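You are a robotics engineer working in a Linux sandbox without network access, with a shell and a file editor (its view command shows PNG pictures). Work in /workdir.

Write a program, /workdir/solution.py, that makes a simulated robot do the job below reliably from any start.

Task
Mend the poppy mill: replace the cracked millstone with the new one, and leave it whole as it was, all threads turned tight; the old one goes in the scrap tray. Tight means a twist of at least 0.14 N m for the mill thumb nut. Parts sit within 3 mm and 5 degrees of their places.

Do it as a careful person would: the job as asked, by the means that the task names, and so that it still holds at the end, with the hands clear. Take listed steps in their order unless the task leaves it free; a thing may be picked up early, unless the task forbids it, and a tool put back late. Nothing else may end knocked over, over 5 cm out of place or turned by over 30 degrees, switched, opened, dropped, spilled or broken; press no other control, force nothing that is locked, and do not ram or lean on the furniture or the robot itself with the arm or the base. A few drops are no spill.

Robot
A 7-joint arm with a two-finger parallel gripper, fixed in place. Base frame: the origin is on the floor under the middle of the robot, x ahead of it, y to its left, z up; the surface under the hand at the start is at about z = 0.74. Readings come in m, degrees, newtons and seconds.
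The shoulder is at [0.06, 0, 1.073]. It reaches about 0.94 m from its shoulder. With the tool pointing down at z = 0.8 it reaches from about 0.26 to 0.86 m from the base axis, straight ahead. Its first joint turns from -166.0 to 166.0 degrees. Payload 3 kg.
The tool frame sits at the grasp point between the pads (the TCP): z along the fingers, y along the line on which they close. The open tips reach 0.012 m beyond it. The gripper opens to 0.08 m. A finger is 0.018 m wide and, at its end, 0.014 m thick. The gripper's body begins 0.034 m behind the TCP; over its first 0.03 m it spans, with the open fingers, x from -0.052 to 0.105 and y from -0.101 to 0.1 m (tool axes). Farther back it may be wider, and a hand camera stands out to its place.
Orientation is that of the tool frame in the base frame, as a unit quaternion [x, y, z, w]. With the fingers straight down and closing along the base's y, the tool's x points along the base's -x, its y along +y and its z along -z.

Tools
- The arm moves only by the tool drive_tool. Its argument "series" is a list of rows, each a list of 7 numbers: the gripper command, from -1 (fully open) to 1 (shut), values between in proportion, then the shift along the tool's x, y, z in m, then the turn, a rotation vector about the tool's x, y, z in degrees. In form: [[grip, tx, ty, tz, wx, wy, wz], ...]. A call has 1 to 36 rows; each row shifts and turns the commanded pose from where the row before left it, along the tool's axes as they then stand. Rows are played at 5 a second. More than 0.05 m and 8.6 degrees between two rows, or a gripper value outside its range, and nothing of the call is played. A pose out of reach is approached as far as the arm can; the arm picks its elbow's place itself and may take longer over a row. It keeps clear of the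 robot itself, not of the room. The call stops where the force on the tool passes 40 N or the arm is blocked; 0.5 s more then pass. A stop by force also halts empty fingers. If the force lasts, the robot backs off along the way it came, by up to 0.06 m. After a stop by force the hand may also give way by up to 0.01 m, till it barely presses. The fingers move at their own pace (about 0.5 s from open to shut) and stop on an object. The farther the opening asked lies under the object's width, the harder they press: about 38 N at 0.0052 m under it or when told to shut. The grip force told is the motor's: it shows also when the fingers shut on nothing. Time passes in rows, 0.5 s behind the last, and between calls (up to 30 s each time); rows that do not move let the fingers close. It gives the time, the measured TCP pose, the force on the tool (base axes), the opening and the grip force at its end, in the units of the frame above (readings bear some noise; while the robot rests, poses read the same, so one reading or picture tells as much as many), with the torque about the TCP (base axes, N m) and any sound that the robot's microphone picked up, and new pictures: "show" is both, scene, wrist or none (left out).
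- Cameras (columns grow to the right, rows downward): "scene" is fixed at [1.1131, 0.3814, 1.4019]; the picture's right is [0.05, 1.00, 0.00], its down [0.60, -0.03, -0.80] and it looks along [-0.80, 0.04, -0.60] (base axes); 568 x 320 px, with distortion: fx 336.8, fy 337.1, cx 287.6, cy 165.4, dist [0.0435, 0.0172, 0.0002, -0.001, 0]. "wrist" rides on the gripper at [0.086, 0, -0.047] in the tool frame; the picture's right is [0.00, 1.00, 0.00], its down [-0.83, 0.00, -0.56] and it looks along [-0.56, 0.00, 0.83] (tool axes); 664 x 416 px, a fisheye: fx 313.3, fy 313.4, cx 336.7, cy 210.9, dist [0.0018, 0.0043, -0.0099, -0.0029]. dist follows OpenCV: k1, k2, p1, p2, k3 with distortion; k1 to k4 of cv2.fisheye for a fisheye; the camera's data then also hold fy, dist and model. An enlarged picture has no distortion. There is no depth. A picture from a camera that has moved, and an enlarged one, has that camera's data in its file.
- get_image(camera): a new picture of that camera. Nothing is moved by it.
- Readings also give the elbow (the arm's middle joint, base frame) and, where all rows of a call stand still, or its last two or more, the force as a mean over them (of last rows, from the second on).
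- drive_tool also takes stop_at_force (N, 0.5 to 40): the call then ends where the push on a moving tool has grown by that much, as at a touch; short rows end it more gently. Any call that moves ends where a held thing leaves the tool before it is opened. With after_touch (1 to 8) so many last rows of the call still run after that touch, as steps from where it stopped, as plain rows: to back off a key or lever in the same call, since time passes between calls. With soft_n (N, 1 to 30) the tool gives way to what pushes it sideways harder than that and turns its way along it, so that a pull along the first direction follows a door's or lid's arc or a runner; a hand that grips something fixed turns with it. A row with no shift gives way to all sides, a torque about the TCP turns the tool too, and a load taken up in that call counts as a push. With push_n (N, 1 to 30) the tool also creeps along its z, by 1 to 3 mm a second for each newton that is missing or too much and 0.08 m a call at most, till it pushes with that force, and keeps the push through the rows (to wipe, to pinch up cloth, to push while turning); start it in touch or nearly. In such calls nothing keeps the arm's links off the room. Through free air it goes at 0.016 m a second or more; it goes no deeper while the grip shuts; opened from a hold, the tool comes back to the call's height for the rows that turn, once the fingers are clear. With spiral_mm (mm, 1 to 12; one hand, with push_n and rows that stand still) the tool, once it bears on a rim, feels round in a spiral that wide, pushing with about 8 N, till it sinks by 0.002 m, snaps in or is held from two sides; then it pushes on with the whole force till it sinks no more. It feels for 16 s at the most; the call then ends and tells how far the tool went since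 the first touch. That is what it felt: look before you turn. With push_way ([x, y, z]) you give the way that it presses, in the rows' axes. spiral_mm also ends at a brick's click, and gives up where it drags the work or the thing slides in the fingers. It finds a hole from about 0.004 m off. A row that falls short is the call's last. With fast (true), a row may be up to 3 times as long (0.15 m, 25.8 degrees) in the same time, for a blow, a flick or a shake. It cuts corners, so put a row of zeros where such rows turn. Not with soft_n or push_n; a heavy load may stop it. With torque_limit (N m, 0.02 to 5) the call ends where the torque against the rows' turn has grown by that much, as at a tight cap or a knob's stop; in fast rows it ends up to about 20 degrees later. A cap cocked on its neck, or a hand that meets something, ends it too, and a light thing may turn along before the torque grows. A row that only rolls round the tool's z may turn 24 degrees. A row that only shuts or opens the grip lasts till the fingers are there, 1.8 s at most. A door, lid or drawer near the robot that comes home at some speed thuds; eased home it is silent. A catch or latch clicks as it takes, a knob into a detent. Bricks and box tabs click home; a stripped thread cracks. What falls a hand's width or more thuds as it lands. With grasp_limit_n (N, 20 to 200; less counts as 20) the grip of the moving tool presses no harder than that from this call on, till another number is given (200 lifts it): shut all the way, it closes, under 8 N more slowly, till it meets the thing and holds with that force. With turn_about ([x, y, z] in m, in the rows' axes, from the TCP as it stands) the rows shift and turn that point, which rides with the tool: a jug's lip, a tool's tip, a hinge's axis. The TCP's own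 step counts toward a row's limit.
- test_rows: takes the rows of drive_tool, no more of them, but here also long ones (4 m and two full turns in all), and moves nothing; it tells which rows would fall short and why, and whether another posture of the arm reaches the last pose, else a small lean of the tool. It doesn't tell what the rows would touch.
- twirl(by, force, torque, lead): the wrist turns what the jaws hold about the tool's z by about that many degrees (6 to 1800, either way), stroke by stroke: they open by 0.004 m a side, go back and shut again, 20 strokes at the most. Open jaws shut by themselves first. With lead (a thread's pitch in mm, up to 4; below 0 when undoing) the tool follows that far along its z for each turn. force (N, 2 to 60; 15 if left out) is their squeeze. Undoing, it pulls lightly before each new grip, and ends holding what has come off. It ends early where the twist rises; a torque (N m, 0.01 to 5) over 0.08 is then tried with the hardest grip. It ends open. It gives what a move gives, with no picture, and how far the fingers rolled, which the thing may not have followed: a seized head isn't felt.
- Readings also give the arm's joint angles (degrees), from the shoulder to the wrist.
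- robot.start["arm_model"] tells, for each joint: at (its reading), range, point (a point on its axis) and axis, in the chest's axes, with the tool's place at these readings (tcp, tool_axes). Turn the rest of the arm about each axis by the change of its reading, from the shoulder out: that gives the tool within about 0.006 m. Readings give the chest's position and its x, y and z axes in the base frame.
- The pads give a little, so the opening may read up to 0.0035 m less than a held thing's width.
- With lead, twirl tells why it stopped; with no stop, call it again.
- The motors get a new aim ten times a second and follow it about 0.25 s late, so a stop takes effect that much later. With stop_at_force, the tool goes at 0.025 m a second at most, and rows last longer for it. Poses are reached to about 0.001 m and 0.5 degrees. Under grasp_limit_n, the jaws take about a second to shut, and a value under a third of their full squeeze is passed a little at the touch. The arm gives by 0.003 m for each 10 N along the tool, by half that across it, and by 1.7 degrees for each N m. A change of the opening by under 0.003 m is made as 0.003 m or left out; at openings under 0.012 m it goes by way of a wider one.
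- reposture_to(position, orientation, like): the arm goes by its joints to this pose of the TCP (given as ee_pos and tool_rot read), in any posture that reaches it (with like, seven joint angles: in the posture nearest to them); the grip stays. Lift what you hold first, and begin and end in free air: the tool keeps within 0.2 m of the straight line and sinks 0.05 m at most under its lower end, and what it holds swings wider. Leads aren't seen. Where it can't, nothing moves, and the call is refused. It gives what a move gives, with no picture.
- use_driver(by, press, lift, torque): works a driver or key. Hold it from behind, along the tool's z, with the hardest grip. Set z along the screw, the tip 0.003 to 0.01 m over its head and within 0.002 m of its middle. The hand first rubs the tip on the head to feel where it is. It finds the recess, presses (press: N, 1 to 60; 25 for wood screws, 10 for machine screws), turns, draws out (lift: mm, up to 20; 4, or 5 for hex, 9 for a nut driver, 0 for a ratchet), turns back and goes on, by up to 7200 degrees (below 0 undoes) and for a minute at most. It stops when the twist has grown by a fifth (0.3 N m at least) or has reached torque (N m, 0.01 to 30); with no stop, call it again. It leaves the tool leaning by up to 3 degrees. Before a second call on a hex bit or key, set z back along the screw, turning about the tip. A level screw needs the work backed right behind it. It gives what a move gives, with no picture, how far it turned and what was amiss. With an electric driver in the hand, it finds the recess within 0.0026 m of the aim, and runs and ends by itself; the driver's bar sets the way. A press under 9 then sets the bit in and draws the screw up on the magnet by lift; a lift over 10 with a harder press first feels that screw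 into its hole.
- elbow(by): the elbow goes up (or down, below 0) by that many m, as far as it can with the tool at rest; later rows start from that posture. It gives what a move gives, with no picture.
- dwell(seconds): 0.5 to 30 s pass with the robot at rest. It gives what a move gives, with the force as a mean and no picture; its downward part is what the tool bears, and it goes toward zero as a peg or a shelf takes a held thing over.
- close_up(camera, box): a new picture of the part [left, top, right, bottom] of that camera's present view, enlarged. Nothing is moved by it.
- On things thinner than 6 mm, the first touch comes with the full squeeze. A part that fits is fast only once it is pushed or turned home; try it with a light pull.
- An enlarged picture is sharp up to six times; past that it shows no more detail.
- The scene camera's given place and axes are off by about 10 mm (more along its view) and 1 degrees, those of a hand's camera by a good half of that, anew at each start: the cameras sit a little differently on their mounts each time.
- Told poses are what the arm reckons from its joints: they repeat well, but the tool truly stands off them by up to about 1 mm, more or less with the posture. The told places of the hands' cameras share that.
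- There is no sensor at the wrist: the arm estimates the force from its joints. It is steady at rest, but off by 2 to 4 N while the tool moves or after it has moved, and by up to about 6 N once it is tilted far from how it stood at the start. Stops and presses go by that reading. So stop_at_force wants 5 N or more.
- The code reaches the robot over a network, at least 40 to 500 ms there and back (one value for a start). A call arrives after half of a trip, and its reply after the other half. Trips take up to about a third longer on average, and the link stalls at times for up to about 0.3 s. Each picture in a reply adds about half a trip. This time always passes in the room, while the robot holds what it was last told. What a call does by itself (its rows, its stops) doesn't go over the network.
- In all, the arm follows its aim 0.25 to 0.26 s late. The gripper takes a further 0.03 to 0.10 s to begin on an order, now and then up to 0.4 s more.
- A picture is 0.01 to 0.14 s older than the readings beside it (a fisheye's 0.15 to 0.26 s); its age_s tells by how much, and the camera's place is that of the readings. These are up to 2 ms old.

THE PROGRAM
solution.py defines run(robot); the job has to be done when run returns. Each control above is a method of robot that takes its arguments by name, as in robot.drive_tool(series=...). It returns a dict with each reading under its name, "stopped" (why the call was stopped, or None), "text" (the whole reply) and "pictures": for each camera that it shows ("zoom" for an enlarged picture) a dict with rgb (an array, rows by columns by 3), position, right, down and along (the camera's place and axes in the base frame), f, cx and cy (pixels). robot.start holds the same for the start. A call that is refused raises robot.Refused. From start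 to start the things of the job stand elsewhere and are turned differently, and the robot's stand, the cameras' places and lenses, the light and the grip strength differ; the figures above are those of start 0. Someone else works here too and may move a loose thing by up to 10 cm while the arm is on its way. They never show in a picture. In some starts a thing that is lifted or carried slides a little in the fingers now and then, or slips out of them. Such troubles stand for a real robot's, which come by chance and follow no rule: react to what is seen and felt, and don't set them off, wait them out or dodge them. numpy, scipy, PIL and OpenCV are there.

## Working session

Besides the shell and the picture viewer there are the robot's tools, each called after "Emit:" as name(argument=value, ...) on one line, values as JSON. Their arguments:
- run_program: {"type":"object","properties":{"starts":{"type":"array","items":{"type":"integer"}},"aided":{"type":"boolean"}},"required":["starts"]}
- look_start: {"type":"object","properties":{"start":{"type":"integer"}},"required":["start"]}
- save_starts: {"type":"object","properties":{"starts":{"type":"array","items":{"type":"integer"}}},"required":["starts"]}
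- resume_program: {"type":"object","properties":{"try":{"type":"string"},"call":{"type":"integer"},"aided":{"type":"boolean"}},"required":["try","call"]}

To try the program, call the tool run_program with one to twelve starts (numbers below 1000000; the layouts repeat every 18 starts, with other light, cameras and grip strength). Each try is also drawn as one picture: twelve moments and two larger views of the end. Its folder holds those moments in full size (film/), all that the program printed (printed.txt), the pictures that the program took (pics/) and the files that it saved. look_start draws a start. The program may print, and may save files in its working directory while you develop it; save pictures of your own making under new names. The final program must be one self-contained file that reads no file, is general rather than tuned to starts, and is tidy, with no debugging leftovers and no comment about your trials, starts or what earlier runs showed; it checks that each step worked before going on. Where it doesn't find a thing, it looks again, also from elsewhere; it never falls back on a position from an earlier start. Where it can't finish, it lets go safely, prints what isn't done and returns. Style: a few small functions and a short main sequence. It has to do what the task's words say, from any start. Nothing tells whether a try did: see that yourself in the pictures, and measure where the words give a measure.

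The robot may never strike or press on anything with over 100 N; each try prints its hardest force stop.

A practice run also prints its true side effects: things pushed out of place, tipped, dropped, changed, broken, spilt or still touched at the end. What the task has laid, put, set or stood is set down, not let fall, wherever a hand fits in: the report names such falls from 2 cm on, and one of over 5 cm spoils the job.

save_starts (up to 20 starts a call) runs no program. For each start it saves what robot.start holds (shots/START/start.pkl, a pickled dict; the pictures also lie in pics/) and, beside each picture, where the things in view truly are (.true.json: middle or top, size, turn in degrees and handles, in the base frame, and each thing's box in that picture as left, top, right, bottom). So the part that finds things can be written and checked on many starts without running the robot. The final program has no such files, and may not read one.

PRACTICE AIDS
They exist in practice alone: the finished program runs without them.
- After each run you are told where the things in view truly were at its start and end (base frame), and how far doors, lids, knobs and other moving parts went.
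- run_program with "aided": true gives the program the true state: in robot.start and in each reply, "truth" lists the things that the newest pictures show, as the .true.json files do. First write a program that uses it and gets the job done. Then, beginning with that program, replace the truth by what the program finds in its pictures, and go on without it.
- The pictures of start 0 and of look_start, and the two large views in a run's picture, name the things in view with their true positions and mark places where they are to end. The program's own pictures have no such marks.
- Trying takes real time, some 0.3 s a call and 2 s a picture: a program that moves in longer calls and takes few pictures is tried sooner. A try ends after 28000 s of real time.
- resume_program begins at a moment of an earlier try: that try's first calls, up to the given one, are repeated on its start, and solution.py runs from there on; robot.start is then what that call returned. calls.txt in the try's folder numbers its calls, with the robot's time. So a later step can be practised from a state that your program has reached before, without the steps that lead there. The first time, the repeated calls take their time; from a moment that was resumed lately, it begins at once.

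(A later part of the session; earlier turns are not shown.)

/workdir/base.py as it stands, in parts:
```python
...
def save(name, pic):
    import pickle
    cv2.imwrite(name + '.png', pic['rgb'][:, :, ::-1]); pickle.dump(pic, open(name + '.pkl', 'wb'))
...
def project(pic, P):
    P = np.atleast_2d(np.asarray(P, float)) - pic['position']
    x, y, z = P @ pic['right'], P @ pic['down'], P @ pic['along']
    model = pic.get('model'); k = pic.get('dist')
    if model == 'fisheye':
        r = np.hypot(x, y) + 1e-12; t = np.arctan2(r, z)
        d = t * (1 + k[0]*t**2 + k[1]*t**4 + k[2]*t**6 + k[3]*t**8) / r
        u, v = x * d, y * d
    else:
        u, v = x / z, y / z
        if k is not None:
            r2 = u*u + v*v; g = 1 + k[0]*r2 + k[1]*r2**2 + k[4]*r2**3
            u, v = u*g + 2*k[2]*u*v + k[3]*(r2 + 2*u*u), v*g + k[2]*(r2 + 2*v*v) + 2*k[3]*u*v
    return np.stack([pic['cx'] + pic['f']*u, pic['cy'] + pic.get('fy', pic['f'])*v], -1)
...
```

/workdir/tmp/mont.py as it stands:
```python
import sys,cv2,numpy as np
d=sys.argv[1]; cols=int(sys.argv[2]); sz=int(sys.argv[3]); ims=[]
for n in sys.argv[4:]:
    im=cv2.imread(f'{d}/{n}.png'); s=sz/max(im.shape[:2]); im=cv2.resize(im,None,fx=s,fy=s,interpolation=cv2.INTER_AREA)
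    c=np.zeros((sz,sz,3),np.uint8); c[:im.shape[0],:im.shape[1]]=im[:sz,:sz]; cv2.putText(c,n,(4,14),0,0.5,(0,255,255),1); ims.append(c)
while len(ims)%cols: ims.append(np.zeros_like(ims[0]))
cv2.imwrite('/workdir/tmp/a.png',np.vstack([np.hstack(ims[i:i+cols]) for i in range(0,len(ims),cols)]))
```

Emit:
resume_program(try="runs/004_start0", call=17, aided=true)

```text
start 0: the program ran to its end; ended at 306 s after 79 calls; force stops 0; side effects: none; picture: runs/005_start0/film.png
truly, at the start (base frame, m): poppy mill middle [0.259, 0.457, 0.82], turned -45.0 degrees; new millstone middle [0.033, 0.386, 0.765], turned 5.0 degrees; brass seed cup middle [0.259, 0.457, 0.853], turned -45.0 degrees; mill crank middle [0.289, 0.443, 0.889], turned -25.0 degrees; mill thumb nut middle [0.259, 0.457, 0.893], turned -45.0 degrees; cracked millstone middle [0.259, 0.457, 0.815], turned -45.0 degrees; scrap top [0.617, 0.476, 0.744], turned -15.0 degrees; poppy mill leaflet middle [0.228, 0.725, 0.873], turned 12.0 degrees; small wooden tray middle [0.033, 0.386, 0.746], turned 5.0 degrees
truly, at the end (base frame, m): poppy mill middle [0.259, 0.457, 0.82], turned -45.0 degrees; new millstone middle [0.033, 0.386, 0.765], turned 5.0 degrees; brass seed cup middle [0.423, 0.567, 0.757], turned -44.0 degrees; mill crank middle [0.464, 0.461, 0.76], turned 0.0 degrees; mill thumb nut middle [0.421, 0.349, 0.748], turned -79.0 degrees; cracked millstone middle [0.617, 0.477, 0.765], turned -45.0 degrees; scrap top [0.617, 0.476, 0.744], turned -15.0 degrees; small wooden tray middle [0.033, 0.386, 0.746], turned 5.0 degrees; poppy mill leaflet middle [0.228, 0.725, 0.873], turned 12.0 degrees
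stops so far: 2
at | clock: 284.2 | ee_pos: [0.2589, 0.4565, 0.8327] | tool_rot: [0.86, 0.275, 0.408, -0.138] | wrist_force: [-0.4, 0.9, -0.5] | wrist_torque: [0.07, -0.45, 0.09] | finger_gap: 0.08 | finger_force: 0.0 | joint angles: [39.8, 18.7, 29.8, 143.0, -130.0, 41.2, -27.3] | joints allow a turn about the tool's z of: [200.0, -190.0] | hardest press of base, trunk or arm so far: 46 N | stops so far: 2
stone grip | clock: 286.0 | ee_pos: [0.2586, 0.4566, 0.8327] | tool_rot: [0.859, 0.275, 0.408, -0.138] | wrist_force: [-0.4, 1.1, -0.9] | mean force: [-0.26, 0.99, -0.74] | wrist_torque: [0.14, -0.48, 0.09] | finger_gap: 0.0414 | finger_force: 37.5 | joint angles: [39.8, 18.7, 29.8, 143.0, -129.9, 41.2, -27.4] | joints allow a turn about the tool's z of: [200.0, -190.0] | hardest press of base, trunk or arm so far: 46 N | stops so far: 2
lift | clock: 291.9 | ee_pos: [0.2584, 0.4567, 0.9602] | tool_rot: [0.86, 0.275, 0.408, -0.138] | wrist_force: [-1.8, 1.6, -5.6] | wrist_torque: [0.02, -0.42, -0.09] | finger_gap: 0.0412 | finger_force: 36.5 | joint angles: [37.4, -4.2, 29.8, 146.3, -110.5, 23.6, -44.6] | joints allow a turn about the tool's z of: [160.0, -160.0] | hardest press of base, trunk or arm so far: 46 N | stops so far: 2
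stone held [('new millstone', [0.033, 0.386, 0.765], 5.0, 0, [0.744, 0.786]), ('brass seed cup', [0.423, 0.567, 0.757], -44.0, 0, [0.74, 0.774]), ('mill crank', [0.464, 0.461, 0.76], 0.0, 0, [0.74, 0.78]), ('mill thumb nut', [0.421, 0.349, 0.748], -79.0, 0, [0.74, 0.756]), ('cracked millstone', [0.259, 0.457, 0.942], -45.0, 1, [0.921, 0.964])]
setdown | clock: 298.2 | ee_pos: [0.6164, 0.4763, 0.783] | tool_rot: [0.859, 0.276, 0.409, -0.136] | wrist_force: [-0.6, 1.6, -5.3] | wrist_torque: [0.13, -0.51, -0.08] | finger_gap: 0.0412 | finger_force: 37.6 | joint angles: [16.7, 55.0, 24.3, 89.3, -147.3, 15.8, -49.6] | joints allow a turn about the tool's z of: [220.0, -190.0] | hardest press of base, trunk or arm so far: 46 N | stops so far: 2 | stopped in row 7: the force on the tool changed by as much as was asked; the commanded pose now lies on the row's line, as far along as the tool got
stone down [('new millstone', [0.033, 0.386, 0.765], 5.0, 0, [0.744, 0.786]), ('brass seed cup', [0.423, 0.567, 0.757], -44.0, 0, [0.74, 0.774]), ('mill crank', [0.464, 0.461, 0.76], 0.0, 0, [0.74, 0.78]), ('mill thumb nut', [0.421, 0.349, 0.748], -79.0, 0, [0.74, 0.756]), ('cracked millstone', [0.617, 0.477, 0.765], -45.0, 0, [0.744, 0.786])]
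```

```bash
cd /workdir; sed -e 's/| tool_rot[^|]*//; s/| wrist_torque[^|]*//; s/| joints allow[^|]*//' runs/005_start0/printed.txt | cut -c1-520 | head -22; python3 tmp/mont.py runs/005_start0 5 380 nut_held nut_table crank0 crank_held0 crank_held1 crank_table cup0 cup1 cup2 cup4 cup_table st0 st1 st2 st4 st_scrap bare0 bare1 bare2 crank0w
```

```text
lift | clock: 206.8 | ee_pos: [0.2589, 0.4569, 0.9505] | wrist_force: [-1.0, 1.0, 0.4] | finger_gap: 0.0287 | finger_force: 37.0 | joint angles: [-18.5, 21.9, 85.5, 134.8, -30.2, 47.5, -204.8] 
held [('new millstone', [0.033, 0.386, 0.765], 5.0, 0, [0.744, 0.786]), ('brass seed cup', [0.259, 0.457, 0.853], -45.0, 0, [0.836, 0.87]), ('mill crank', [0.289, 0.443, 0.888], -25.0, 5, [0.864, 0.912]), ('mill thumb nut', [0.26, 0.457, 0.943], -79.0, 1, [0.934, 0.951]), ('cracked millstone', [0.259, 0.457, 0.815], -45.0, 0, [0.794, 0.836])]
setdown | clock: 220.1 | ee_pos: [0.4206, 0.3496, 0.7556] | wrist_force: [-2.4, 0.1, 1.8] | finger_gap: 0.0287 | finger_force: 37.3 | joint angles: [11.7, 34.1, 26.9, 131.5, -41.0, 23.0, -12.6] | stopped in row 6: the force on the tool changed by as much as was asked; the commanded pose now lies on the row's line, as far along as the tool got
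nut down [('new millstone', [0.033, 0.386, 0.765], 5.0, 0, [0.744, 0.786]), ('brass seed cup', [0.259, 0.457, 0.853], -45.0, 0, [0.836, 0.87]), ('mill crank', [0.289, 0.443, 0.888], -25.0, 5, [0.864, 0.912]), ('mill thumb nut', [0.421, 0.349, 0.748], -79.0, 0, [0.74, 0.756]), ('cracked millstone', [0.259, 0.457, 0.815], -45.0, 0, [0.794, 0.836])]
down | clock: 230.7 | ee_pos: [0.258, 0.4575, 0.8855] | wrist_force: [0.6, -0.3, 0.5] | finger_gap: 0.0357 | finger_force: 0.0 | joint angles: [16.1, 14.9, 49.0, 137.1, -20.4, 34.7, 106.0] 
crank grip | clock: 231.7 | ee_pos: [0.2582, 0.4574, 0.8855] | wrist_force: [0.8, -0.2, 0.3] | mean force: [0.59, -0.17, 0.47] | finger_gap: 0.0234 | finger_force: 38.1 | joint angles: [16.1, 14.9, 49.0, 137.1, -20.4, 34.7, 106.0] 
lift | clock: 234.2 | ee_pos: [0.2591, 0.4571, 0.9295] | wrist_force: [-0.4, 0.6, -0.4] | finger_gap: 0.0234 | finger_force: 38.1 | joint angles: [12.0, 6.9, 54.2, 136.7, -9.2, 39.6, 97.9] 
crank held [('new millstone', [0.033, 0.386, 0.765], 5.0, 0, [0.744, 0.786]), ('brass seed cup', [0.259, 0.457, 0.853], -45.0, 0, [0.836, 0.87]), ('mill crank', [0.29, 0.443, 0.932], -25.0, 5, [0.908, 0.956]), ('mill thumb nut', [0.421, 0.349, 0.748], -79.0, 0, [0.74, 0.756]), ('cracked millstone', [0.259, 0.457, 0.815], -45.0, 0, [0.794, 0.836])]
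setdown | clock: 241.9 | ee_pos: [0.4307, 0.4608, 0.755] | wrist_force: [-0.8, 1.7, 3.1] | finger_gap: 0.0234 | finger_force: 37.5 | joint angles: [19.6, 44.5, 30.3, 113.2, -40.2, 33.3, 77.3] | stopped in row 7: the force on the tool changed by as much as was asked; the commanded pose now lies on the row's line, as far along as the tool got
crank down [('new millstone', [0.033, 0.386, 0.765], 5.0, 0, [0.744, 0.786]), ('brass seed cup', [0.259, 0.457, 0.853], -45.0, 0, [0.836, 0.87]), ('mill crank', [0.464, 0.461, 0.76], 0.0, 0, [0.74, 0.78]), ('mill thumb nut', [0.421, 0.349, 0.748], -79.0, 0, [0.74, 0.756]), ('cracked millstone', [0.259, 0.457, 0.815], -45.0, 0, [0.794, 0.836])]
tilt | clock: 257.6 | ee_pos: [0.2594, 0.4575, 0.9399] | wrist_force: [0.5, 0.1, -1.9] | finger_gap: 0.08 | finger_force: 0.0 | joint angles: [35.1, -0.6, 32.4, 145.6, -112.8, 25.4, -43.4] 
pre | clock: 258.7 | ee_pos: [0.2217, 0.4287, 0.9046] | wrist_force: [0.4, -0.3, -2.7] | finger_gap: 0.08 | finger_force: 0.0 | joint angles: [37.7, -0.5, 35.0, 151.5, -116.5, 30.4, -34.4] 
at | clock: 261.9 | ee_pos: [0.2592, 0.4574, 0.8637] | wrist_force: [-0.9, 2.0, -2.6] | finger_gap: 0.08 | finger_force: 0.0 | joint angles: [36.4, 13.3, 32.6, 143.8, -124.7, 36.1, -33.1] 
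cup grip | clock: 263.6 | ee_pos: [0.2591, 0.4573, 0.8637] | wrist_force: [-1.4, 1.9, -2.6] | mean force: [-1.19, 1.89, -2.62] | finger_gap: 0.0528 | finger_force: 38.0 | joint angles: [36.4, 13.2, 32.6, 143.8, -124.7, 36.1, -33.1] 
lift | clock: 267.9 | ee_pos: [0.2598, 0.458, 0.9511] | wrist_force: [-0.5, 0.6, -4.9] | finger_gap: 0.0528 | finger_force: 38.0 | joint angles: [34.9, -2.4, 32.3, 145.7, -110.0, 23.9, -46.2] 
cup held [('new millstone', [0.033, 0.386, 0.765], 5.0, 0, [0.744, 0.786]), ('brass seed cup', [0.26, 0.458, 0.94], -45.0, 0, [0.923, 0.957]), ('mill crank', [0.464, 0.461, 0.76], 0.0, 0, [0.74, 0.78]), ('mill thumb nut', [0.421, 0.349, 0.748], -79.0, 0, [0.74, 0.756]), ('cracked millstone', [0.259, 0.457, 0.815], -45.0, 0, [0.794, 0.836])]
setdown | clock: 273.4 | ee_pos: [0.4245, 0.5671, 0.7971] | wrist_force: [-0.2, 0.5, -1.8] | finger_gap: 0.0528 | finger_force: 38.0 | joint angles: [35.5, 43.2, 23.2, 108.1, -133.1, 31.5, -43.8] | the wrist leant on something, up to 47 N | hardest press of base, trunk or arm so far: 46 N | stops so far: 2 | stopped in row 7: the arm was blocked (hand on something outside); the commanded pose is now the measured one
cup down [('new millstone', [0.033, 0.386, 0.765], 5.0, 0, [0.744, 0.786]), ('brass seed cup', [0.423, 0.567, 0.757], -44.0, 0, [0.74, 0.774]), ('mill crank', [0.464, 0.461, 0.76], 0.0, 0, [0.74, 0.78]), ('mill thumb nut', [0.421, 0.349, 0.748], -79.0, 0, [0.74, 0.756]), ('cracked millstone', [0.259, 0.457, 0.815], -45.0, 0, [0.794, 0.836])]
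pre | clock: 279.7 | ee_pos: [0.2033, 0.4159, 0.8911] | wrist_force: [-1.2, 2.1, -0.9] | finger_gap: 0.08 | finger_force: 0.1 | joint angles: [41.9, -0.4, 34.1, 154.3, -118.2, 34.0, -28.6] | hardest press of base, trunk or arm so far: 46 N | stops so far: 2
at | clock: 284.2 | ee_pos: [0.2589, 0.4565, 0.8327] | wrist_force: [-0.4, 0.9, -0.5] | finger_gap: 0.08 | finger_force: 0.0 | joint angles: [39.8, 18.7, 29.8, 143.0, -130.0, 41.2, -27.3] | hardest press of base, trunk or arm so far: 46 N | stops so far: 2
stone grip | clock: 286.0 | ee_pos: [0.2586, 0.4566, 0.8327] | wrist_force: [-0.4, 1.1, -0.9] | mean force: [-0.26, 0.99, -0.74] | finger_gap: 0.0414 | finger_force: 37.5 | joint angles: [39.8, 18.7, 29.8, 143.0, -129.9, 41.2, -27.4] | hardest press of base, trunk or arm so far: 46 N | stops so far: 2
lift | clock: 291.9 | ee_pos: [0.2584, 0.4567, 0.9602] | wrist_force: [-1.8, 1.6, -5.6] | finger_gap: 0.0412 | finger_force: 36.5 | joint angles: [37.4, -4.2, 29.8, 146.3, -110.5, 23.6, -44.6] | hardest press of base, trunk or arm so far: 46 N | stops so far: 2
```

View /workdir/tmp/a.png

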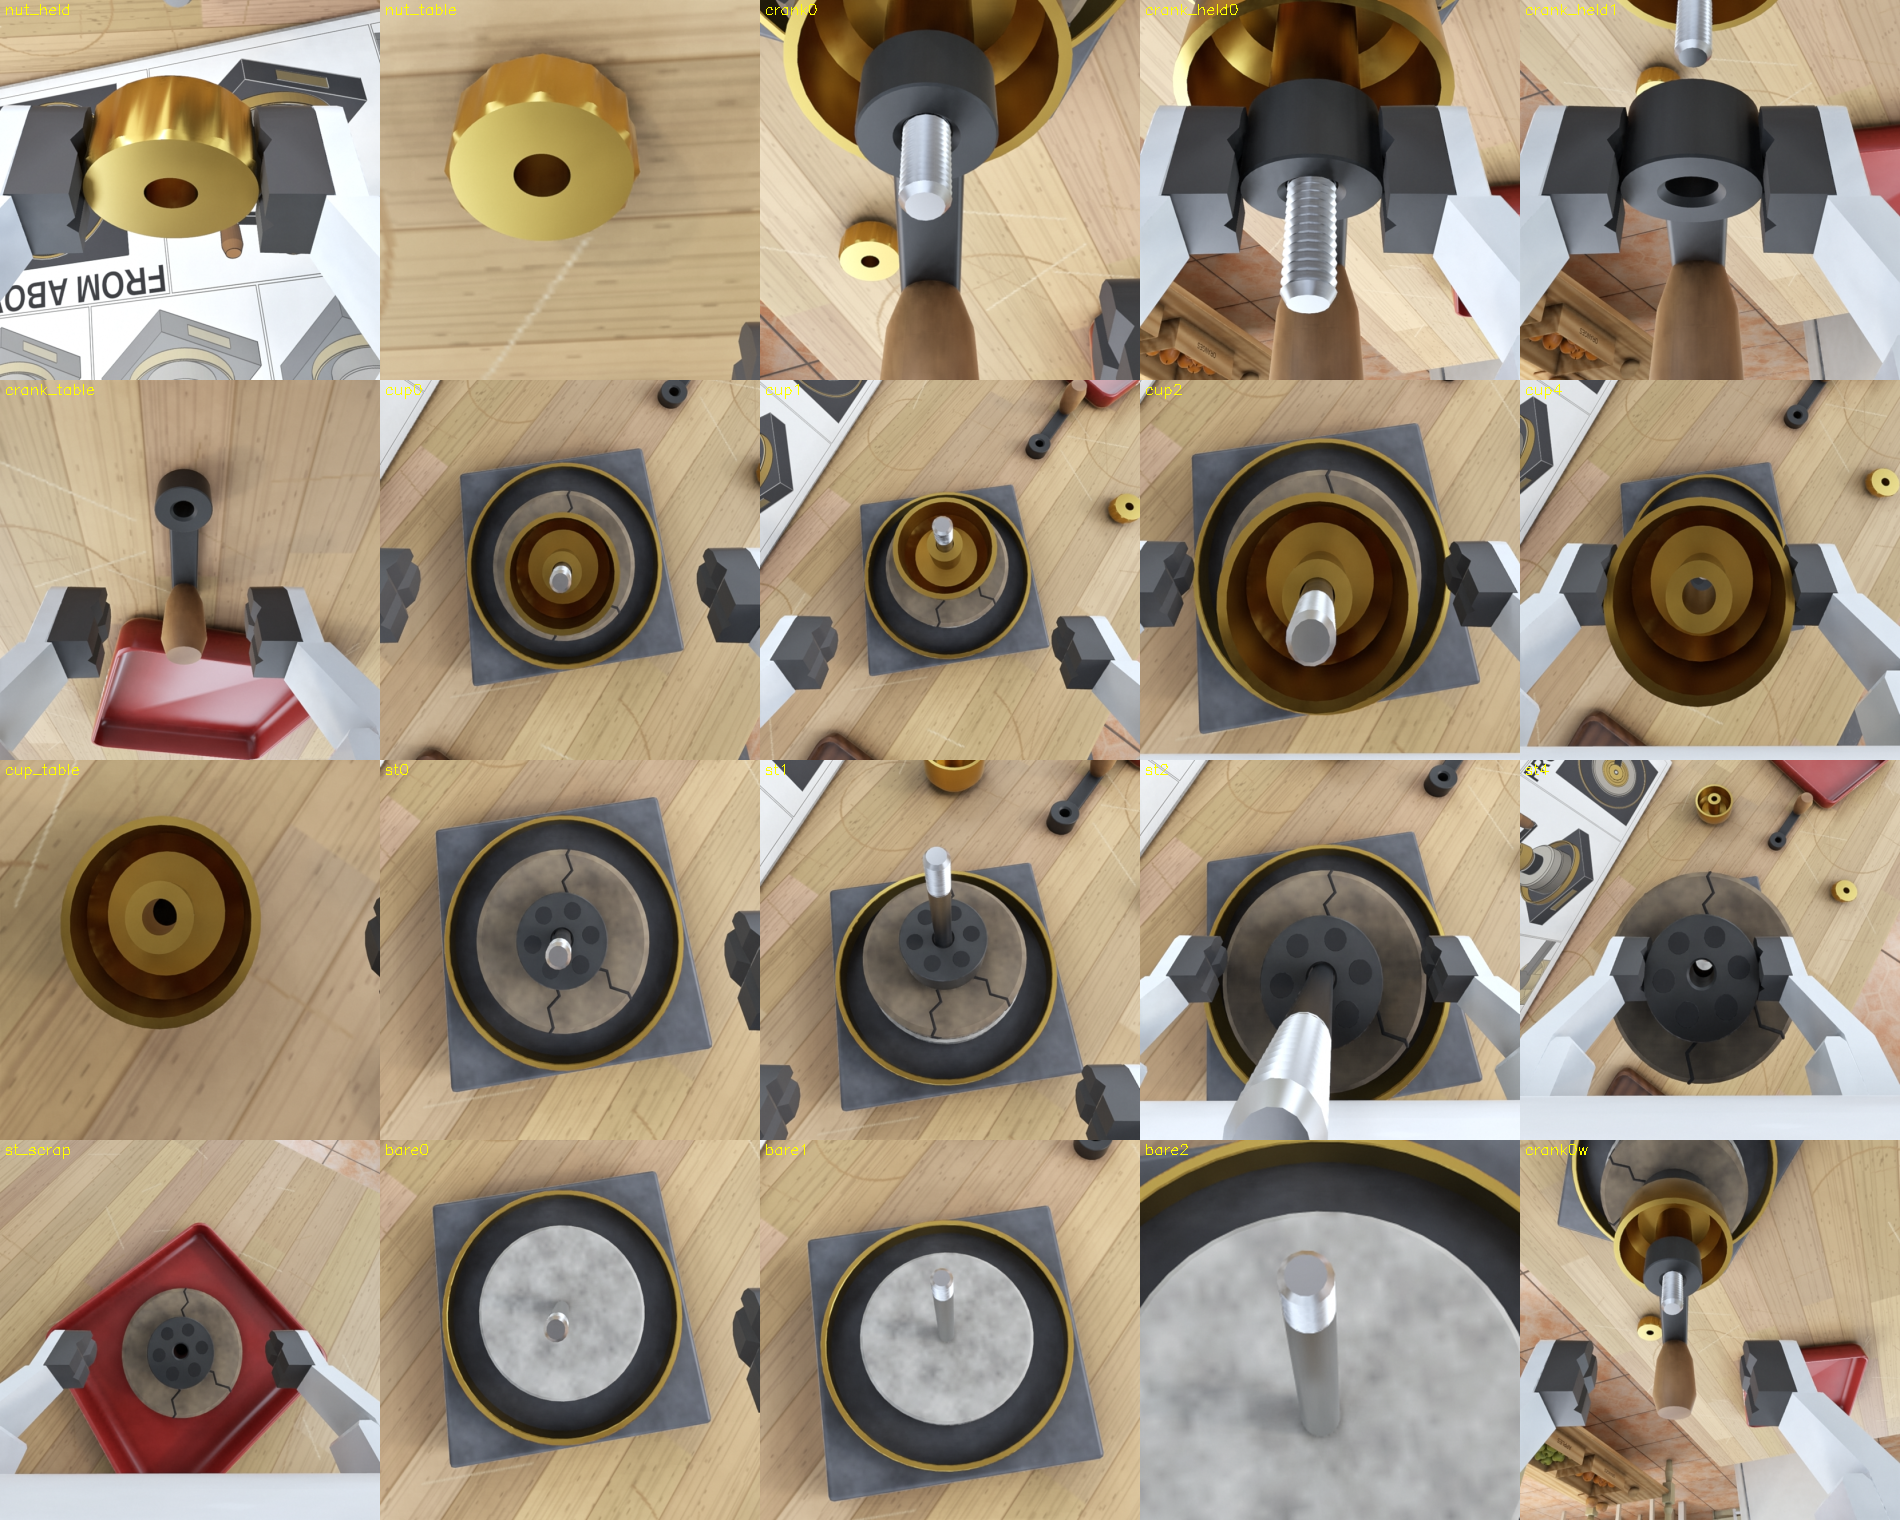

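```bash
cd /workdir; cat > tmp/meas.py <<'EOF'
import sys; sys.path.insert(0,'/workdir')
from base import *
import pickle
from scipy.optimize import least_squares
from scipy.ndimage import map_coordinates, gaussian_filter
def load(r,n):
    import glob
    p=pickle.load(open(f'/workdir/runs/{r}_start0/{n}.pkl','rb')); 
    im=p['rgb'].astype(np.float32); p['g']=[(gaussian_filter(im[...,c],1.2,order=(0,1)),gaussian_filter(im[...,c],1.2,order=(1,0))) for c in range(3)]; p['n']=n
    return p
def fix(p,d):
    A=np.stack([p['right'],p['down'],p['along']],1); q=dict(p); q['position']=p['position']+A@d[:3]
    A=A@Rot.from_rotvec(d[3:]).as_matrix(); q['right'],q['down'],q['along']=A.T; return q
def circ(c,r,z,t): return np.stack([c[0]+r*np.cos(t),c[1]+r*np.sin(t),z+0*t],1)
def edges(p,c,r,z,w):
    t=np.linspace(0,2*np.pi,120,endpoint=False); u=project(p,circ(c,r,z,t)); T=project(p,circ(c,r,z,t+1e-3))-u
    n=np.stack([T[:,1],-T[:,0]],1); n/=np.linalg.norm(n,axis=1)[:,None]
    s=np.arange(-w,w+.01,.25); P=u[:,None]+n[:,None]*s[None,:,None]
    G=sum((map_coordinates(gx,[P[...,1],P[...,0]],order=1)*n[:,:1]+map_coordinates(gy,[P[...,1],P[...,0]],order=1)*n[:,1:])**2 for gx,gy in p['g'])**.5
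    k=G.argmax(1); ok=(G.max(1)>3)&(k>0)&(k<len(s)-1)
    return t[ok],(u+n*s[k][:,None])[ok],n[ok]
if __name__=='__main__':
    names=[('004','mill0'),('004','mill1'),('004','mill2'),('004','nut0'),('005','cup0'),('005','st0'),('005','st1'),('005','bare1')]
    ims=[]
    for r,n in names:
        p=load(r,n); im=p['rgb'][:,:,::-1].copy()
        for rr,z in [(0.066,0.774),(0.062,0.774),(0.044,0.794),(0.041,0.816),(0.021,0.836),(0.027,0.870),(0.014,0.901),(0.003,0.901)]:
            for u in project(p,circ([0.259,0.457],rr,z,np.linspace(0,6.28,40))): cv2.circle(im,(int(u[0]+.5),int(u[1]+.5)),1,(0,0,255),-1)
        ims.append(cv2.resize(im,(500,500)))
    cv2.imwrite('/workdir/tmp/a.png',np.vstack([np.hstack(ims[:4]),np.hstack(ims[4:])]))
EOF
python3 tmp/meas.py
```

```text
(no output)
```

View /workdir/tmp/a.png

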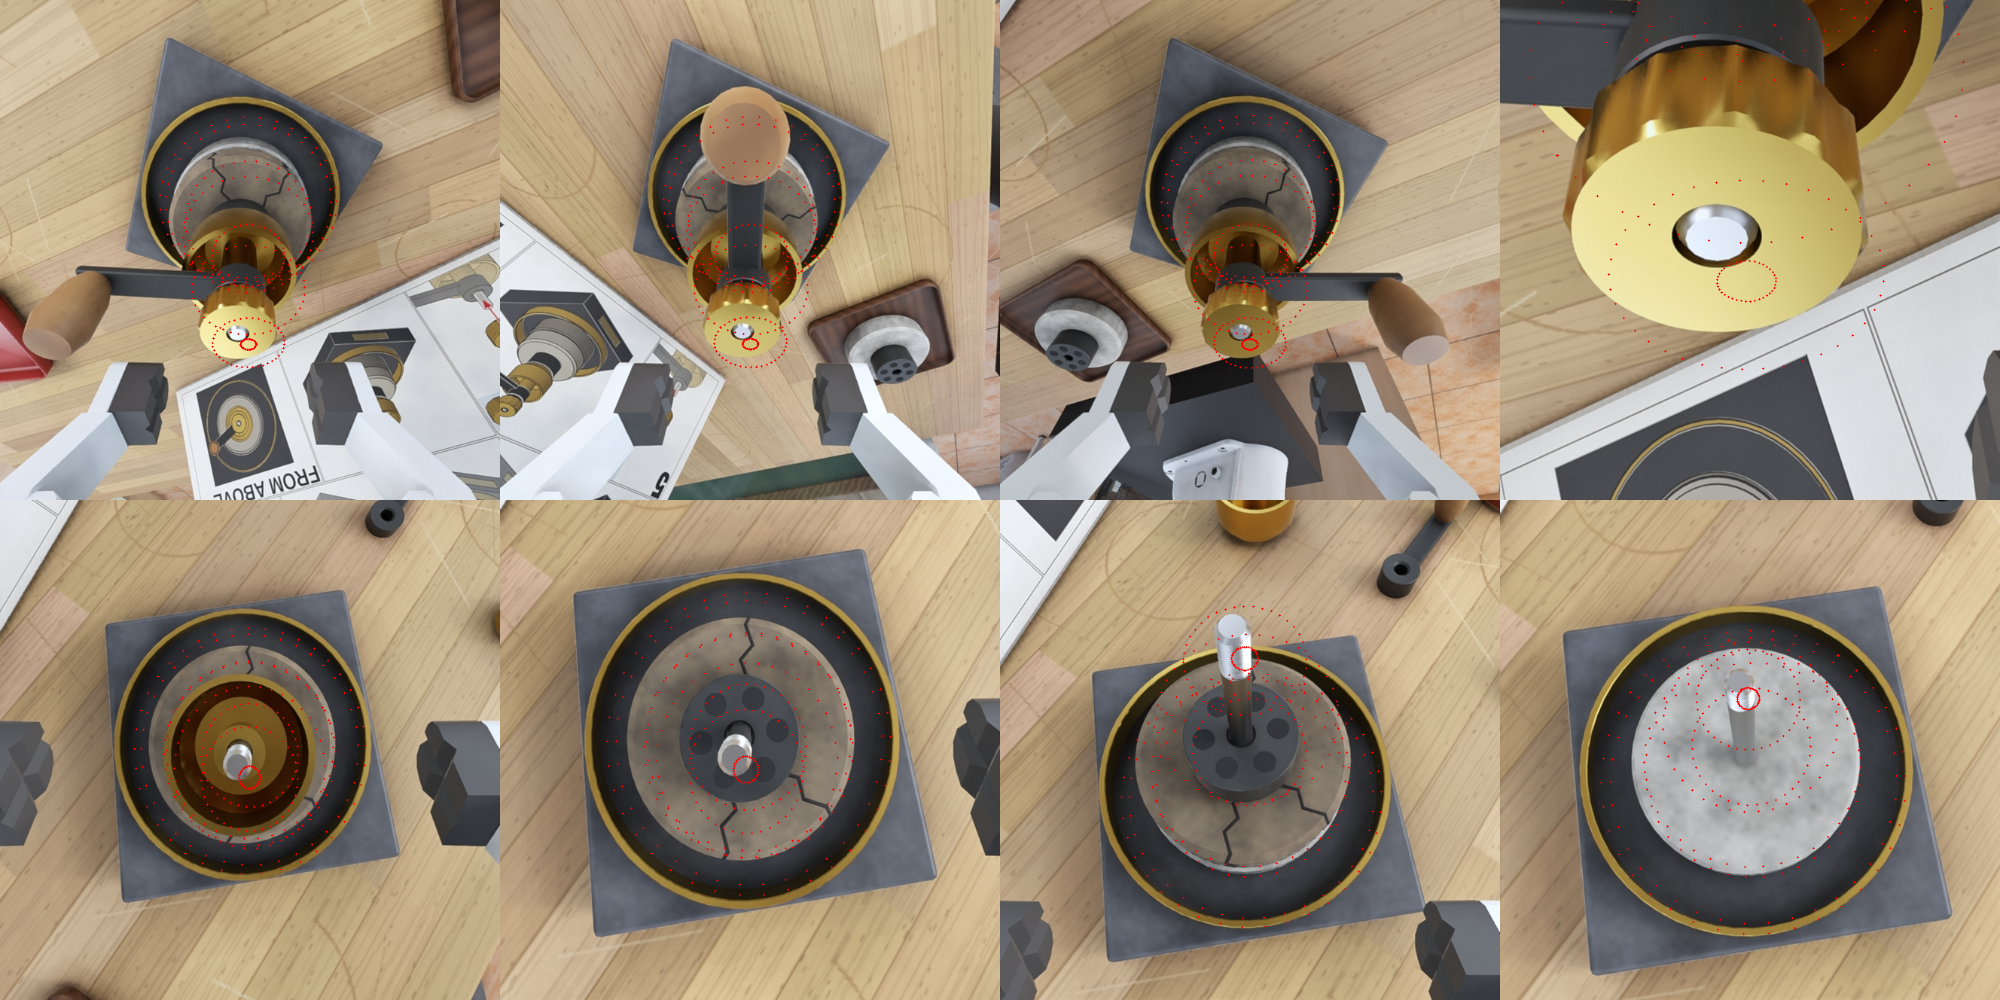

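```bash
cd /workdir; cat > tmp/meas2.py <<'EOF'
from meas import *
names=[('004','mill0'),('004','mill1'),('004','mill2'),('004','nut0'),('005','cup0'),('005','st0'),('005','st1'),('005','bare1')]
P={n:load(r,n) for r,n in names+[('004','nut1'),('004','nut2'),('005','cup1'),('005','bare0'),('005','bare2'),('005','crank0'),('005','crank0w'),('002','side'),('002','side2'),('002','top'),('005','st2'),('005','cup2')]}
tips=[(237,334),(242,331),(241,332),(217,239),(239,268),(234,259),(232,127),(240,182)]
c=[0.259,0.457]
def r0(d): return np.concatenate([project(fix(P[n],d),[[*c,0.901]])[0]-np.array(t)*664/500 for (r,n),t in zip(names,tips)]+[d[3:]*300])
d=least_squares(r0,np.zeros(6)).x; print(d)
# circles: r,z, pictures
top=['cup0','st0','st1','bare1','bare0','cup1','top']; ob=['mill0','mill1','mill2']
C={'ring_out':[0.070,0.774,top+ob+['side']],'ring_in':[0.067,0.774,top+ob+['side']],'bed':[0.044,0.794,['bare0','bare1']],
 'collar':[0.021,0.836,['st0','st1','st2']],'cup_out':[0.027,0.870,['cup0','cup1','cup2','crank0','crank0w','side2']],'cup_in':[0.0245,0.870,['cup0','cup1','cup2','crank0','crank0w','side2']],
 'tip':[0.003,0.901,['nut0','nut1','nut2','bare2','st1','crank0','cup2']],'nut':[0.0142,0.901,['nut0','nut1','nut2','top']+ob],'nuthole':[0.0043,0.901,['nut0','nut1','nut2']],
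 'hub':[0.0115,0.884,['crank0','crank0w']]}
K=list(C); x=np.concatenate([d,c]+[C[k][:2] for k in K])
for w in [8,5,5,3,3,2,2]:
    obs=[(i,n,*edges(fix(P[n],x[:6]),x[6:8],x[8+2*i],x[9+2*i],w)) for i,k in enumerate(K) for n in C[k][2]]
    def res(x): return np.concatenate([((project(fix(P[n],x[:6]),circ(x[6:8],x[8+2*i],x[9+2*i],t))-u)*nn).sum(1) for i,n,t,u,nn in obs]+[[(x[8+2*K.index('collar')+1]-0.836)*1e4,(x[8+2*K.index('cup_out')+1]-0.870)*1e4]])
    s=least_squares(res,x,loss='cauchy',f_scale=w/4,x_scale=1e-3); x=s.x
    print(w,np.median(abs(s.fun)),np.round(x[:3]*1000,2),np.round(np.degrees(x[3:6]),2),x[6:8].round(4))
for i,k in enumerate(K): print(k,x[8+2*i:10+2*i].round(4))
np.save('/workdir/tmp/d0.npy',x[:8])
ims=[]
for n in ['mill0','nut0','cup0','st1','crank0','side','side2','cup2']:
    p=fix(P[n],x[:6]); im=p['rgb'][:,:,::-1].copy()
    for i,k in enumerate(K):
        if n in C[k][2] or n.startswith('side'):
            for u in project(p,circ(x[6:8],x[8+2*i],x[9+2*i],np.linspace(0,6.28,40))): cv2.circle(im,(int(u[0]+.5),int(u[1]+.5)),1,(0,0,255),-1)
    ims.append(cv2.resize(im,(500,500)))
cv2.imwrite('/workdir/tmp/a.png',np.vstack([np.hstack(ims[:4]),np.hstack(ims[4:])]))
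EOF
cd tmp; python3 meas2.py
```

```text
[ 0.00340424  0.00640113  0.00540482  0.00899431 -0.00567196 -0.00305448]
8 1.6806878727679464 [3.02 5.69 6.06] [ 0.09 -0.04 -0.14] [0.2588 0.4569]
5 1.2167083894345052 [2.78 5.35 6.32] [-0.11  0.11 -0.08] [0.2588 0.4569]
5 1.067155727012664 [2.69 5.19 6.43] [-0.21  0.18  0.02] [0.2588 0.4569]
3 0.7514436355385977 [2.8  5.21 6.61] [-0.21  0.15  0.14] [0.2588 0.4569]
3 0.7084837710726388 [2.82 5.32 6.71] [-0.2   0.15  0.2 ] [0.2588 0.4569]
2 0.5149727229777182 [2.86 5.4  6.74] [-0.17  0.14  0.23] [0.2588 0.457 ]
2 0.5026819372842071 [2.87 5.45 6.74] [-0.16  0.14  0.24] [0.2588 0.457 ]
ring_out [0.0657 0.7845]
ring_in [0.0657 0.7845]
bed [0.0472 0.7844]
collar [0.0208 0.836 ]
cup_out [0.0265 0.8703]
cup_in [0.0246 0.8705]
tip [0.003  0.9011]
nut [0.0139 0.9008]
nuthole [0.0043 0.9008]
hub [0.0113 0.8858]
```

```bash
cd /workdir/tmp; cat >> meas.py <<'EOF'
def strength(p,c,r,z):
    """r,z arrays -> mean clipped normal gradient"""
    t=np.linspace(0,2*np.pi,72,endpoint=False)
    X=lambda t: np.stack([c[0]+r[:,None]*np.cos(t),c[1]+r[:,None]*np.sin(t),z[:,None]+0*t],-1).reshape(-1,3)
    u=project(p,X(t)); T=project(p,X(t+1e-3))-u; n=np.stack([T[:,1],-T[:,0]],1); n/=np.linalg.norm(n,axis=1)[:,None]+1e-12
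    gn=0;gt=0
    for gx,gy in p['g']:
        a=map_coordinates(gx,[u[:,1],u[:,0]],order=1); b=map_coordinates(gy,[u[:,1],u[:,0]],order=1)
        gn=gn+(a*n[:,0]+b*n[:,1])**2; gt=gt+(a*n[:,1]-b*n[:,0])**2
    v=np.clip(np.sqrt(gn)-3*np.sqrt(gt),0,None); return np.sqrt(v).reshape(len(r),-1).mean(1)
def profile(pics,c,rs,zs,top=25):
    from scipy.ndimage import maximum_filter
    R,Z=np.meshgrid(rs,zs); S=[strength(p,c,R.ravel(),Z.ravel()).reshape(R.shape) for p in pics]
    M=np.exp(np.mean([np.log(s+0.15) for s in S],0)); pk=np.argwhere((M==maximum_filter(M,7)))
    pk=sorted(pk.tolist(),key=lambda k:-M[k[0],k[1]])[:top]
    print([(round(float(rs[j])*1000,1),round(float(zs[i])*1000,1),round(float(M[i,j]),2)) for i,j in pk])
    return M
EOF
cat > meas3.py <<'EOF'
from meas import *
x=np.load('d0.npy'); L=lambda r,n: fix(load(r,n),x[:6])
print('lower'); profile([L('004','mill0'),L('004','mill2'),L('002','side'),L('002','top'),L('005','st1'),L('005','st0'),L('005','cup1')],x[6:],np.arange(0.035,0.075,0.0002),np.arange(0.755,0.825,0.0004),14)
print('bare'); profile([L('005','bare0'),L('005','bare1')],x[6:],np.arange(0.035,0.075,0.0002),np.arange(0.755,0.825,0.0004),8)
print('side2'); profile([L('002','side2'),L('002','side'),L('004','mill0'),L('005','cup1')],x[6:],np.arange(0.005,0.047,0.0002),np.arange(0.79,0.875,0.0004),14)
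print('stone'); profile([L('005','st0'),L('005','st1'),L('005','st2')],x[6:],np.arange(0.003,0.047,0.0002),np.arange(0.79,0.84,0.0004),8)
print('cup'); profile([L('005','cup0'),L('005','cup1'),L('005','cup2'),L('005','crank0w')],x[6:],np.arange(0.003,0.03,0.0002),np.arange(0.83,0.875,0.0004),10)
print('nut'); profile([L('004','nut0'),L('002','side'),L('002','top')],x[6:],np.arange(0.002,0.017,0.0001),np.arange(0.868,0.905,0.0002),12)
EOF
python3 meas3.py; cd ..; python3 - <<'EOF'
import sys; sys.path.insert(0,'/workdir/tmp')
from meas import *
x=np.load('/workdir/tmp/d0.npy'); p=fix(load('002','side'),x[:6])
# resample onto the vertical plane through the axis, facing the camera
v=np.array([*x[6:],0])-p['position']; v[2]=0; v/=np.linalg.norm(v); h=np.array([v[1],-v[0],0])
s=np.arange(-0.085,0.085,0.000125); z=np.arange(0.92,0.80,-0.000125); S,Z=np.meshgrid(s,z)
u=project(p,np.array([*x[6:],0])+S.reshape(-1,1)*h+Z.reshape(-1,1)*[0,0,1]).astype(np.float32).reshape(*S.shape,2)
im=cv2.remap(p['rgb'][:,:,::-1],u[...,0],u[...,1],cv2.INTER_CUBIC)
for zz in np.arange(0.80,0.921,0.01):
    for ss in np.arange(-0.08,0.081,0.01): cv2.circle(im,(int((ss+0.085)/0.000125),int((0.92-zz)/0.000125)),2,(0,0,255),-1)
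    cv2.putText(im,f'{zz:.2f}',(2,int((0.92-zz)/0.000125)),0,0.5,(0,0,255),1)
cv2.imwrite('/workdir/tmp/a.png',im)
EOF
```

```text
lower
[(65.6, 784.6, 5.02), (68.6, 784.2, 3.83), (43.8, 813.4, 3.04), (46.0, 797.4, 2.33), (46.2, 794.2, 2.22), (45.6, 802.6, 2.16), (45.8, 801.0, 2.16), (72.8, 761.8, 2.1), (42.8, 819.0, 1.9), (71.4, 757.8, 1.81), (65.4, 771.8, 1.69), (40.8, 816.6, 1.62), (66.4, 768.6, 1.6), (58.4, 808.2, 1.51)]
bare
[(46.8, 785.0, 5.03), (67.0, 775.8, 4.38), (71.2, 765.0, 4.04), (70.4, 773.8, 3.56), (66.6, 783.4, 3.53), (74.8, 763.4, 2.4), (63.6, 808.2, 1.82), (39.8, 819.0, 1.67)]
side2
[(23.8, 866.0, 2.59), (26.8, 866.0, 2.3), (43.8, 813.2, 2.12), (45.6, 796.8, 1.75), (40.8, 816.4, 1.71), (45.8, 793.2, 1.7), (19.4, 835.2, 1.33), (43.4, 819.2, 1.29), (25.0, 842.4, 1.2), (26.8, 844.4, 1.19), (23.8, 839.2, 1.17), (22.2, 817.6, 1.13), (42.2, 821.2, 1.11), (46.8, 810.4, 1.1)]
stone
[(43.8, 813.2, 4.46), (20.8, 835.6, 2.02), (5.0, 835.2, 1.88), (40.2, 820.8, 1.86), (40.8, 816.4, 1.74), (41.6, 828.8, 1.62), (41.6, 826.8, 1.62), (46.0, 797.2, 1.6)]
cup
[(24.2, 865.6, 4.04), (26.8, 866.0, 3.14), (19.2, 838.8, 2.6), (24.4, 870.0, 2.59), (26.6, 844.8, 1.77), (28.2, 856.4, 1.69), (9.2, 867.6, 1.6), (29.2, 852.4, 1.55), (26.0, 853.2, 1.54), (25.6, 841.6, 1.52)]
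nut
[(4.3, 900.8, 4.15), (3.0, 901.2, 3.87), (13.9, 900.8, 2.77), (3.0, 899.4, 1.87), (14.8, 900.0, 1.64), (15.2, 902.4, 1.18), (15.7, 890.4, 1.14), (4.0, 894.2, 1.11), (14.9, 890.0, 1.09), (3.8, 904.4, 1.08), (16.5, 898.6, 1.05), (2.9, 904.8, 1.01)]
```

View /workdir/tmp/a.png

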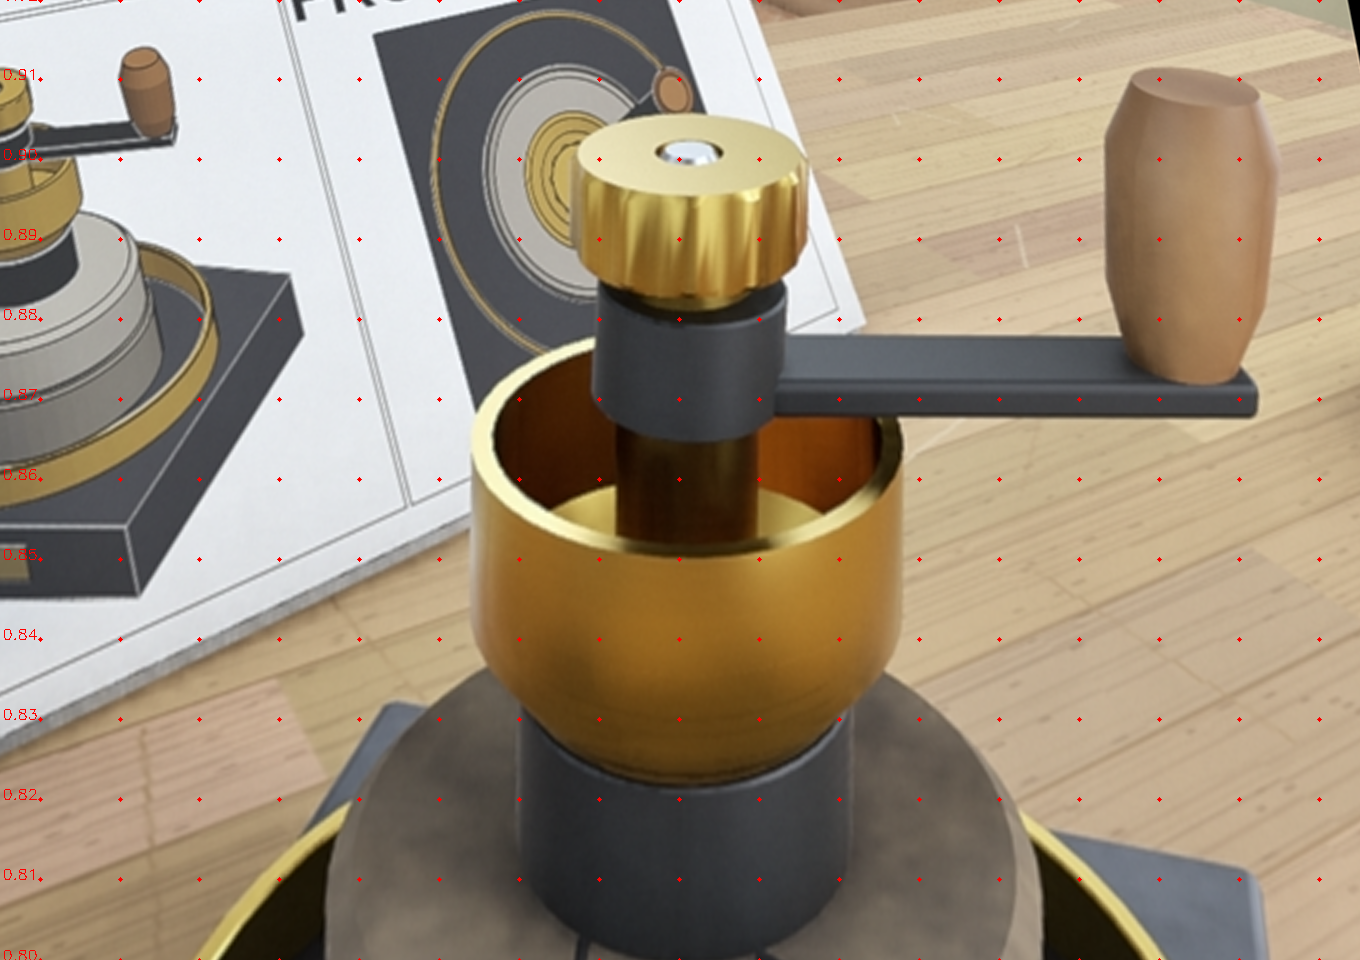

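```bash
cd /workdir/tmp; python3 - <<'EOF'
import re
s=open('meas2.py').read()
s=s.replace("[0.070,0.774,","[0.069,0.784,").replace("[0.067,0.774,","[0.066,0.784,").replace("'bed':[0.044,0.794","'stone':[0.044,0.813,['st0','st1','top','cup1','side']],'hole':[0.005,0.836,['st0','st1']],'bed':[0.046,0.792").replace("[0.027,0.870,","[0.027,0.866,").replace("[0.0245,0.870,","[0.0243,0.866,")
s=s.replace("(x[8+2*K.index('cup_out')+1]-0.870)*1e4","(x[8+2*K.index('nut')+1]-0.901)*1e4").replace("x=np.concatenate([d,c]","x=np.concatenate([np.load('d0.npy')]").replace("[8,5,5,3,3,2,2]","[3,3,3,2,2,2,1.5,1.5]").replace("'hub':[0.0115,0.884,['crank0','crank0w']]","")
open('meas2.py','w').write(s)
EOF
python3 meas2.py; python3 meas3.py
cat > meas4.py <<'EOF'
from meas import *
x=np.load('d0.npy'); L=lambda r,n: fix(load(r,n),x[:6])
def ortho(p,c,z,h,px):
    s=np.arange(-h,h,px); X,Y=np.meshgrid(s,-s)
    u=project(p,np.stack([X.ravel()+c[0],Y.ravel()+c[1],z+0*X.ravel()],1)).astype(np.float32).reshape(*X.shape,2)
    im=cv2.remap(p['rgb'][:,:,::-1],u[...,0],u[...,1],cv2.INTER_CUBIC)
    for a in np.arange(-0.1,0.101,0.01):
        for b in np.arange(-0.1,0.101,0.01): cv2.circle(im,(int((a+h)/px+.5),int((b+h)/px+.5)),1 if abs(a)+abs(b)>1e-6 else 3,(0,0,255),-1)
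    return im[:500,:500]
ims=[ortho(L('005','crank_table'),[0.431,0.461],0.754,0.025,0.0001),ortho(L('005','crank_table'),[0.461,0.461],0.746,0.05,0.0002),ortho(L('005','cup_table'),[0.423,0.567],0.774,0.03,0.00012),ortho(L('002','new'),[0.033,0.386],0.786,0.025,0.0001),
ortho(L('002','new'),[0.033,0.386],0.752,0.1,0.0004),ortho(L('005','st_scrap'),[0.617,0.476],0.762,0.11,0.00044),ortho(L('005','bare0'),x[6:],0.770,0.11,0.00044),ortho(L('005','crank_table'),[0.491,0.461],0.780,0.025,0.0001)]
cv2.imwrite('a.png',np.vstack([np.hstack(ims[:4]),np.hstack(ims[4:])]))
EOF
python3 meas4.py
```

```text
[ 0.00340424  0.00640113  0.00540482  0.00899431 -0.00567196 -0.00305448]
3 0.72564207406073 [2.8  5.47 6.63] [-0.15  0.17  0.21] [0.2588 0.4569]
3 0.7222891338203278 [2.76 5.5  6.52] [-0.14  0.18  0.2 ] [0.2588 0.4569]
3 0.7325060766786071 [2.74 5.53 6.37] [-0.13  0.19  0.19] [0.2588 0.4569]
2 0.5682684296878202 [2.8  5.61 6.4 ] [-0.1   0.17  0.24] [0.2588 0.4569]
2 0.5197490613060298 [2.81 5.65 6.39] [-0.09  0.17  0.25] [0.2588 0.457 ]
2 0.5110415506161737 [2.82 5.67 6.38] [-0.08  0.17  0.26] [0.2588 0.457 ]
1.5 0.4748477743132794 [2.84 5.7  6.42] [-0.08  0.16  0.27] [0.2588 0.457 ]
1.5 0.4779610943279586 [2.84 5.71 6.45] [-0.08  0.16  0.28] [0.2588 0.457 ]
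ring_out [0.0688 0.7838]
ring_in [0.0658 0.7842]
stone [0.0438 0.8137]
hole [0.0051 0.8349]
bed [0.0472 0.7858]
collar [0.0208 0.8355]
cup_out [0.0268 0.866 ]
cup_in [0.0241 0.866 ]
tip [0.003  0.9013]
nut [0.0139 0.901 ]
nuthole [0.0043 0.901 ]
lower
[(65.8, 784.2, 5.0), (68.6, 783.8, 3.83), (43.8, 813.4, 3.06), (46.0, 797.0, 2.35), (46.2, 793.8, 2.23), (45.8, 802.2, 2.22), (72.8, 761.8, 2.09), (42.8, 819.0, 1.87), (65.6, 771.4, 1.67), (40.8, 816.6, 1.6), (41.8, 824.6, 1.56), (58.6, 807.8, 1.52), (58.8, 806.2, 1.51), (60.2, 810.2, 1.48)]
bare
[(46.8, 785.4, 4.93), (66.8, 776.6, 4.29), (71.0, 766.2, 4.11), (70.2, 775.4, 3.47), (74.2, 765.8, 2.47), (39.6, 819.8, 1.65), (42.4, 817.8, 1.59), (60.4, 823.0, 1.47)]
side2
[(24.0, 866.0, 2.68), (26.8, 866.0, 2.38), (43.8, 812.8, 2.17), (45.6, 796.4, 1.76), (41.0, 816.0, 1.68), (45.8, 792.8, 1.65), (19.4, 835.6, 1.35), (43.6, 818.8, 1.27), (25.0, 842.4, 1.22), (26.8, 844.4, 1.21), (19.6, 837.6, 1.19), (23.8, 838.8, 1.13), (22.6, 818.0, 1.12), (24.4, 846.0, 1.08)]
stone
[(43.8, 813.6, 4.25), (44.8, 809.2, 3.68), (40.2, 821.2, 1.88), (20.8, 836.0, 1.87), (5.0, 835.6, 1.75), (40.8, 816.8, 1.68), (41.8, 827.2, 1.63), (46.2, 795.2, 1.56)]
cup
[(24.2, 866.0, 4.33), (26.8, 866.0, 3.33), (19.0, 839.2, 2.68), (25.0, 869.2, 2.43), (26.6, 844.8, 1.73), (28.2, 857.2, 1.72), (24.4, 845.6, 1.59), (9.0, 867.2, 1.55), (29.0, 851.6, 1.51), (26.0, 852.0, 1.46)]
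nut
[(4.3, 900.8, 3.83), (3.0, 901.2, 3.76), (13.9, 901.0, 2.87), (14.8, 900.2, 1.82), (2.9, 899.4, 1.82), (15.7, 890.4, 1.14), (4.0, 904.4, 1.11), (4.2, 894.2, 1.11), (3.8, 894.6, 1.1), (15.2, 889.8, 1.09), (15.2, 902.6, 1.08), (16.6, 898.6, 1.08)]
```

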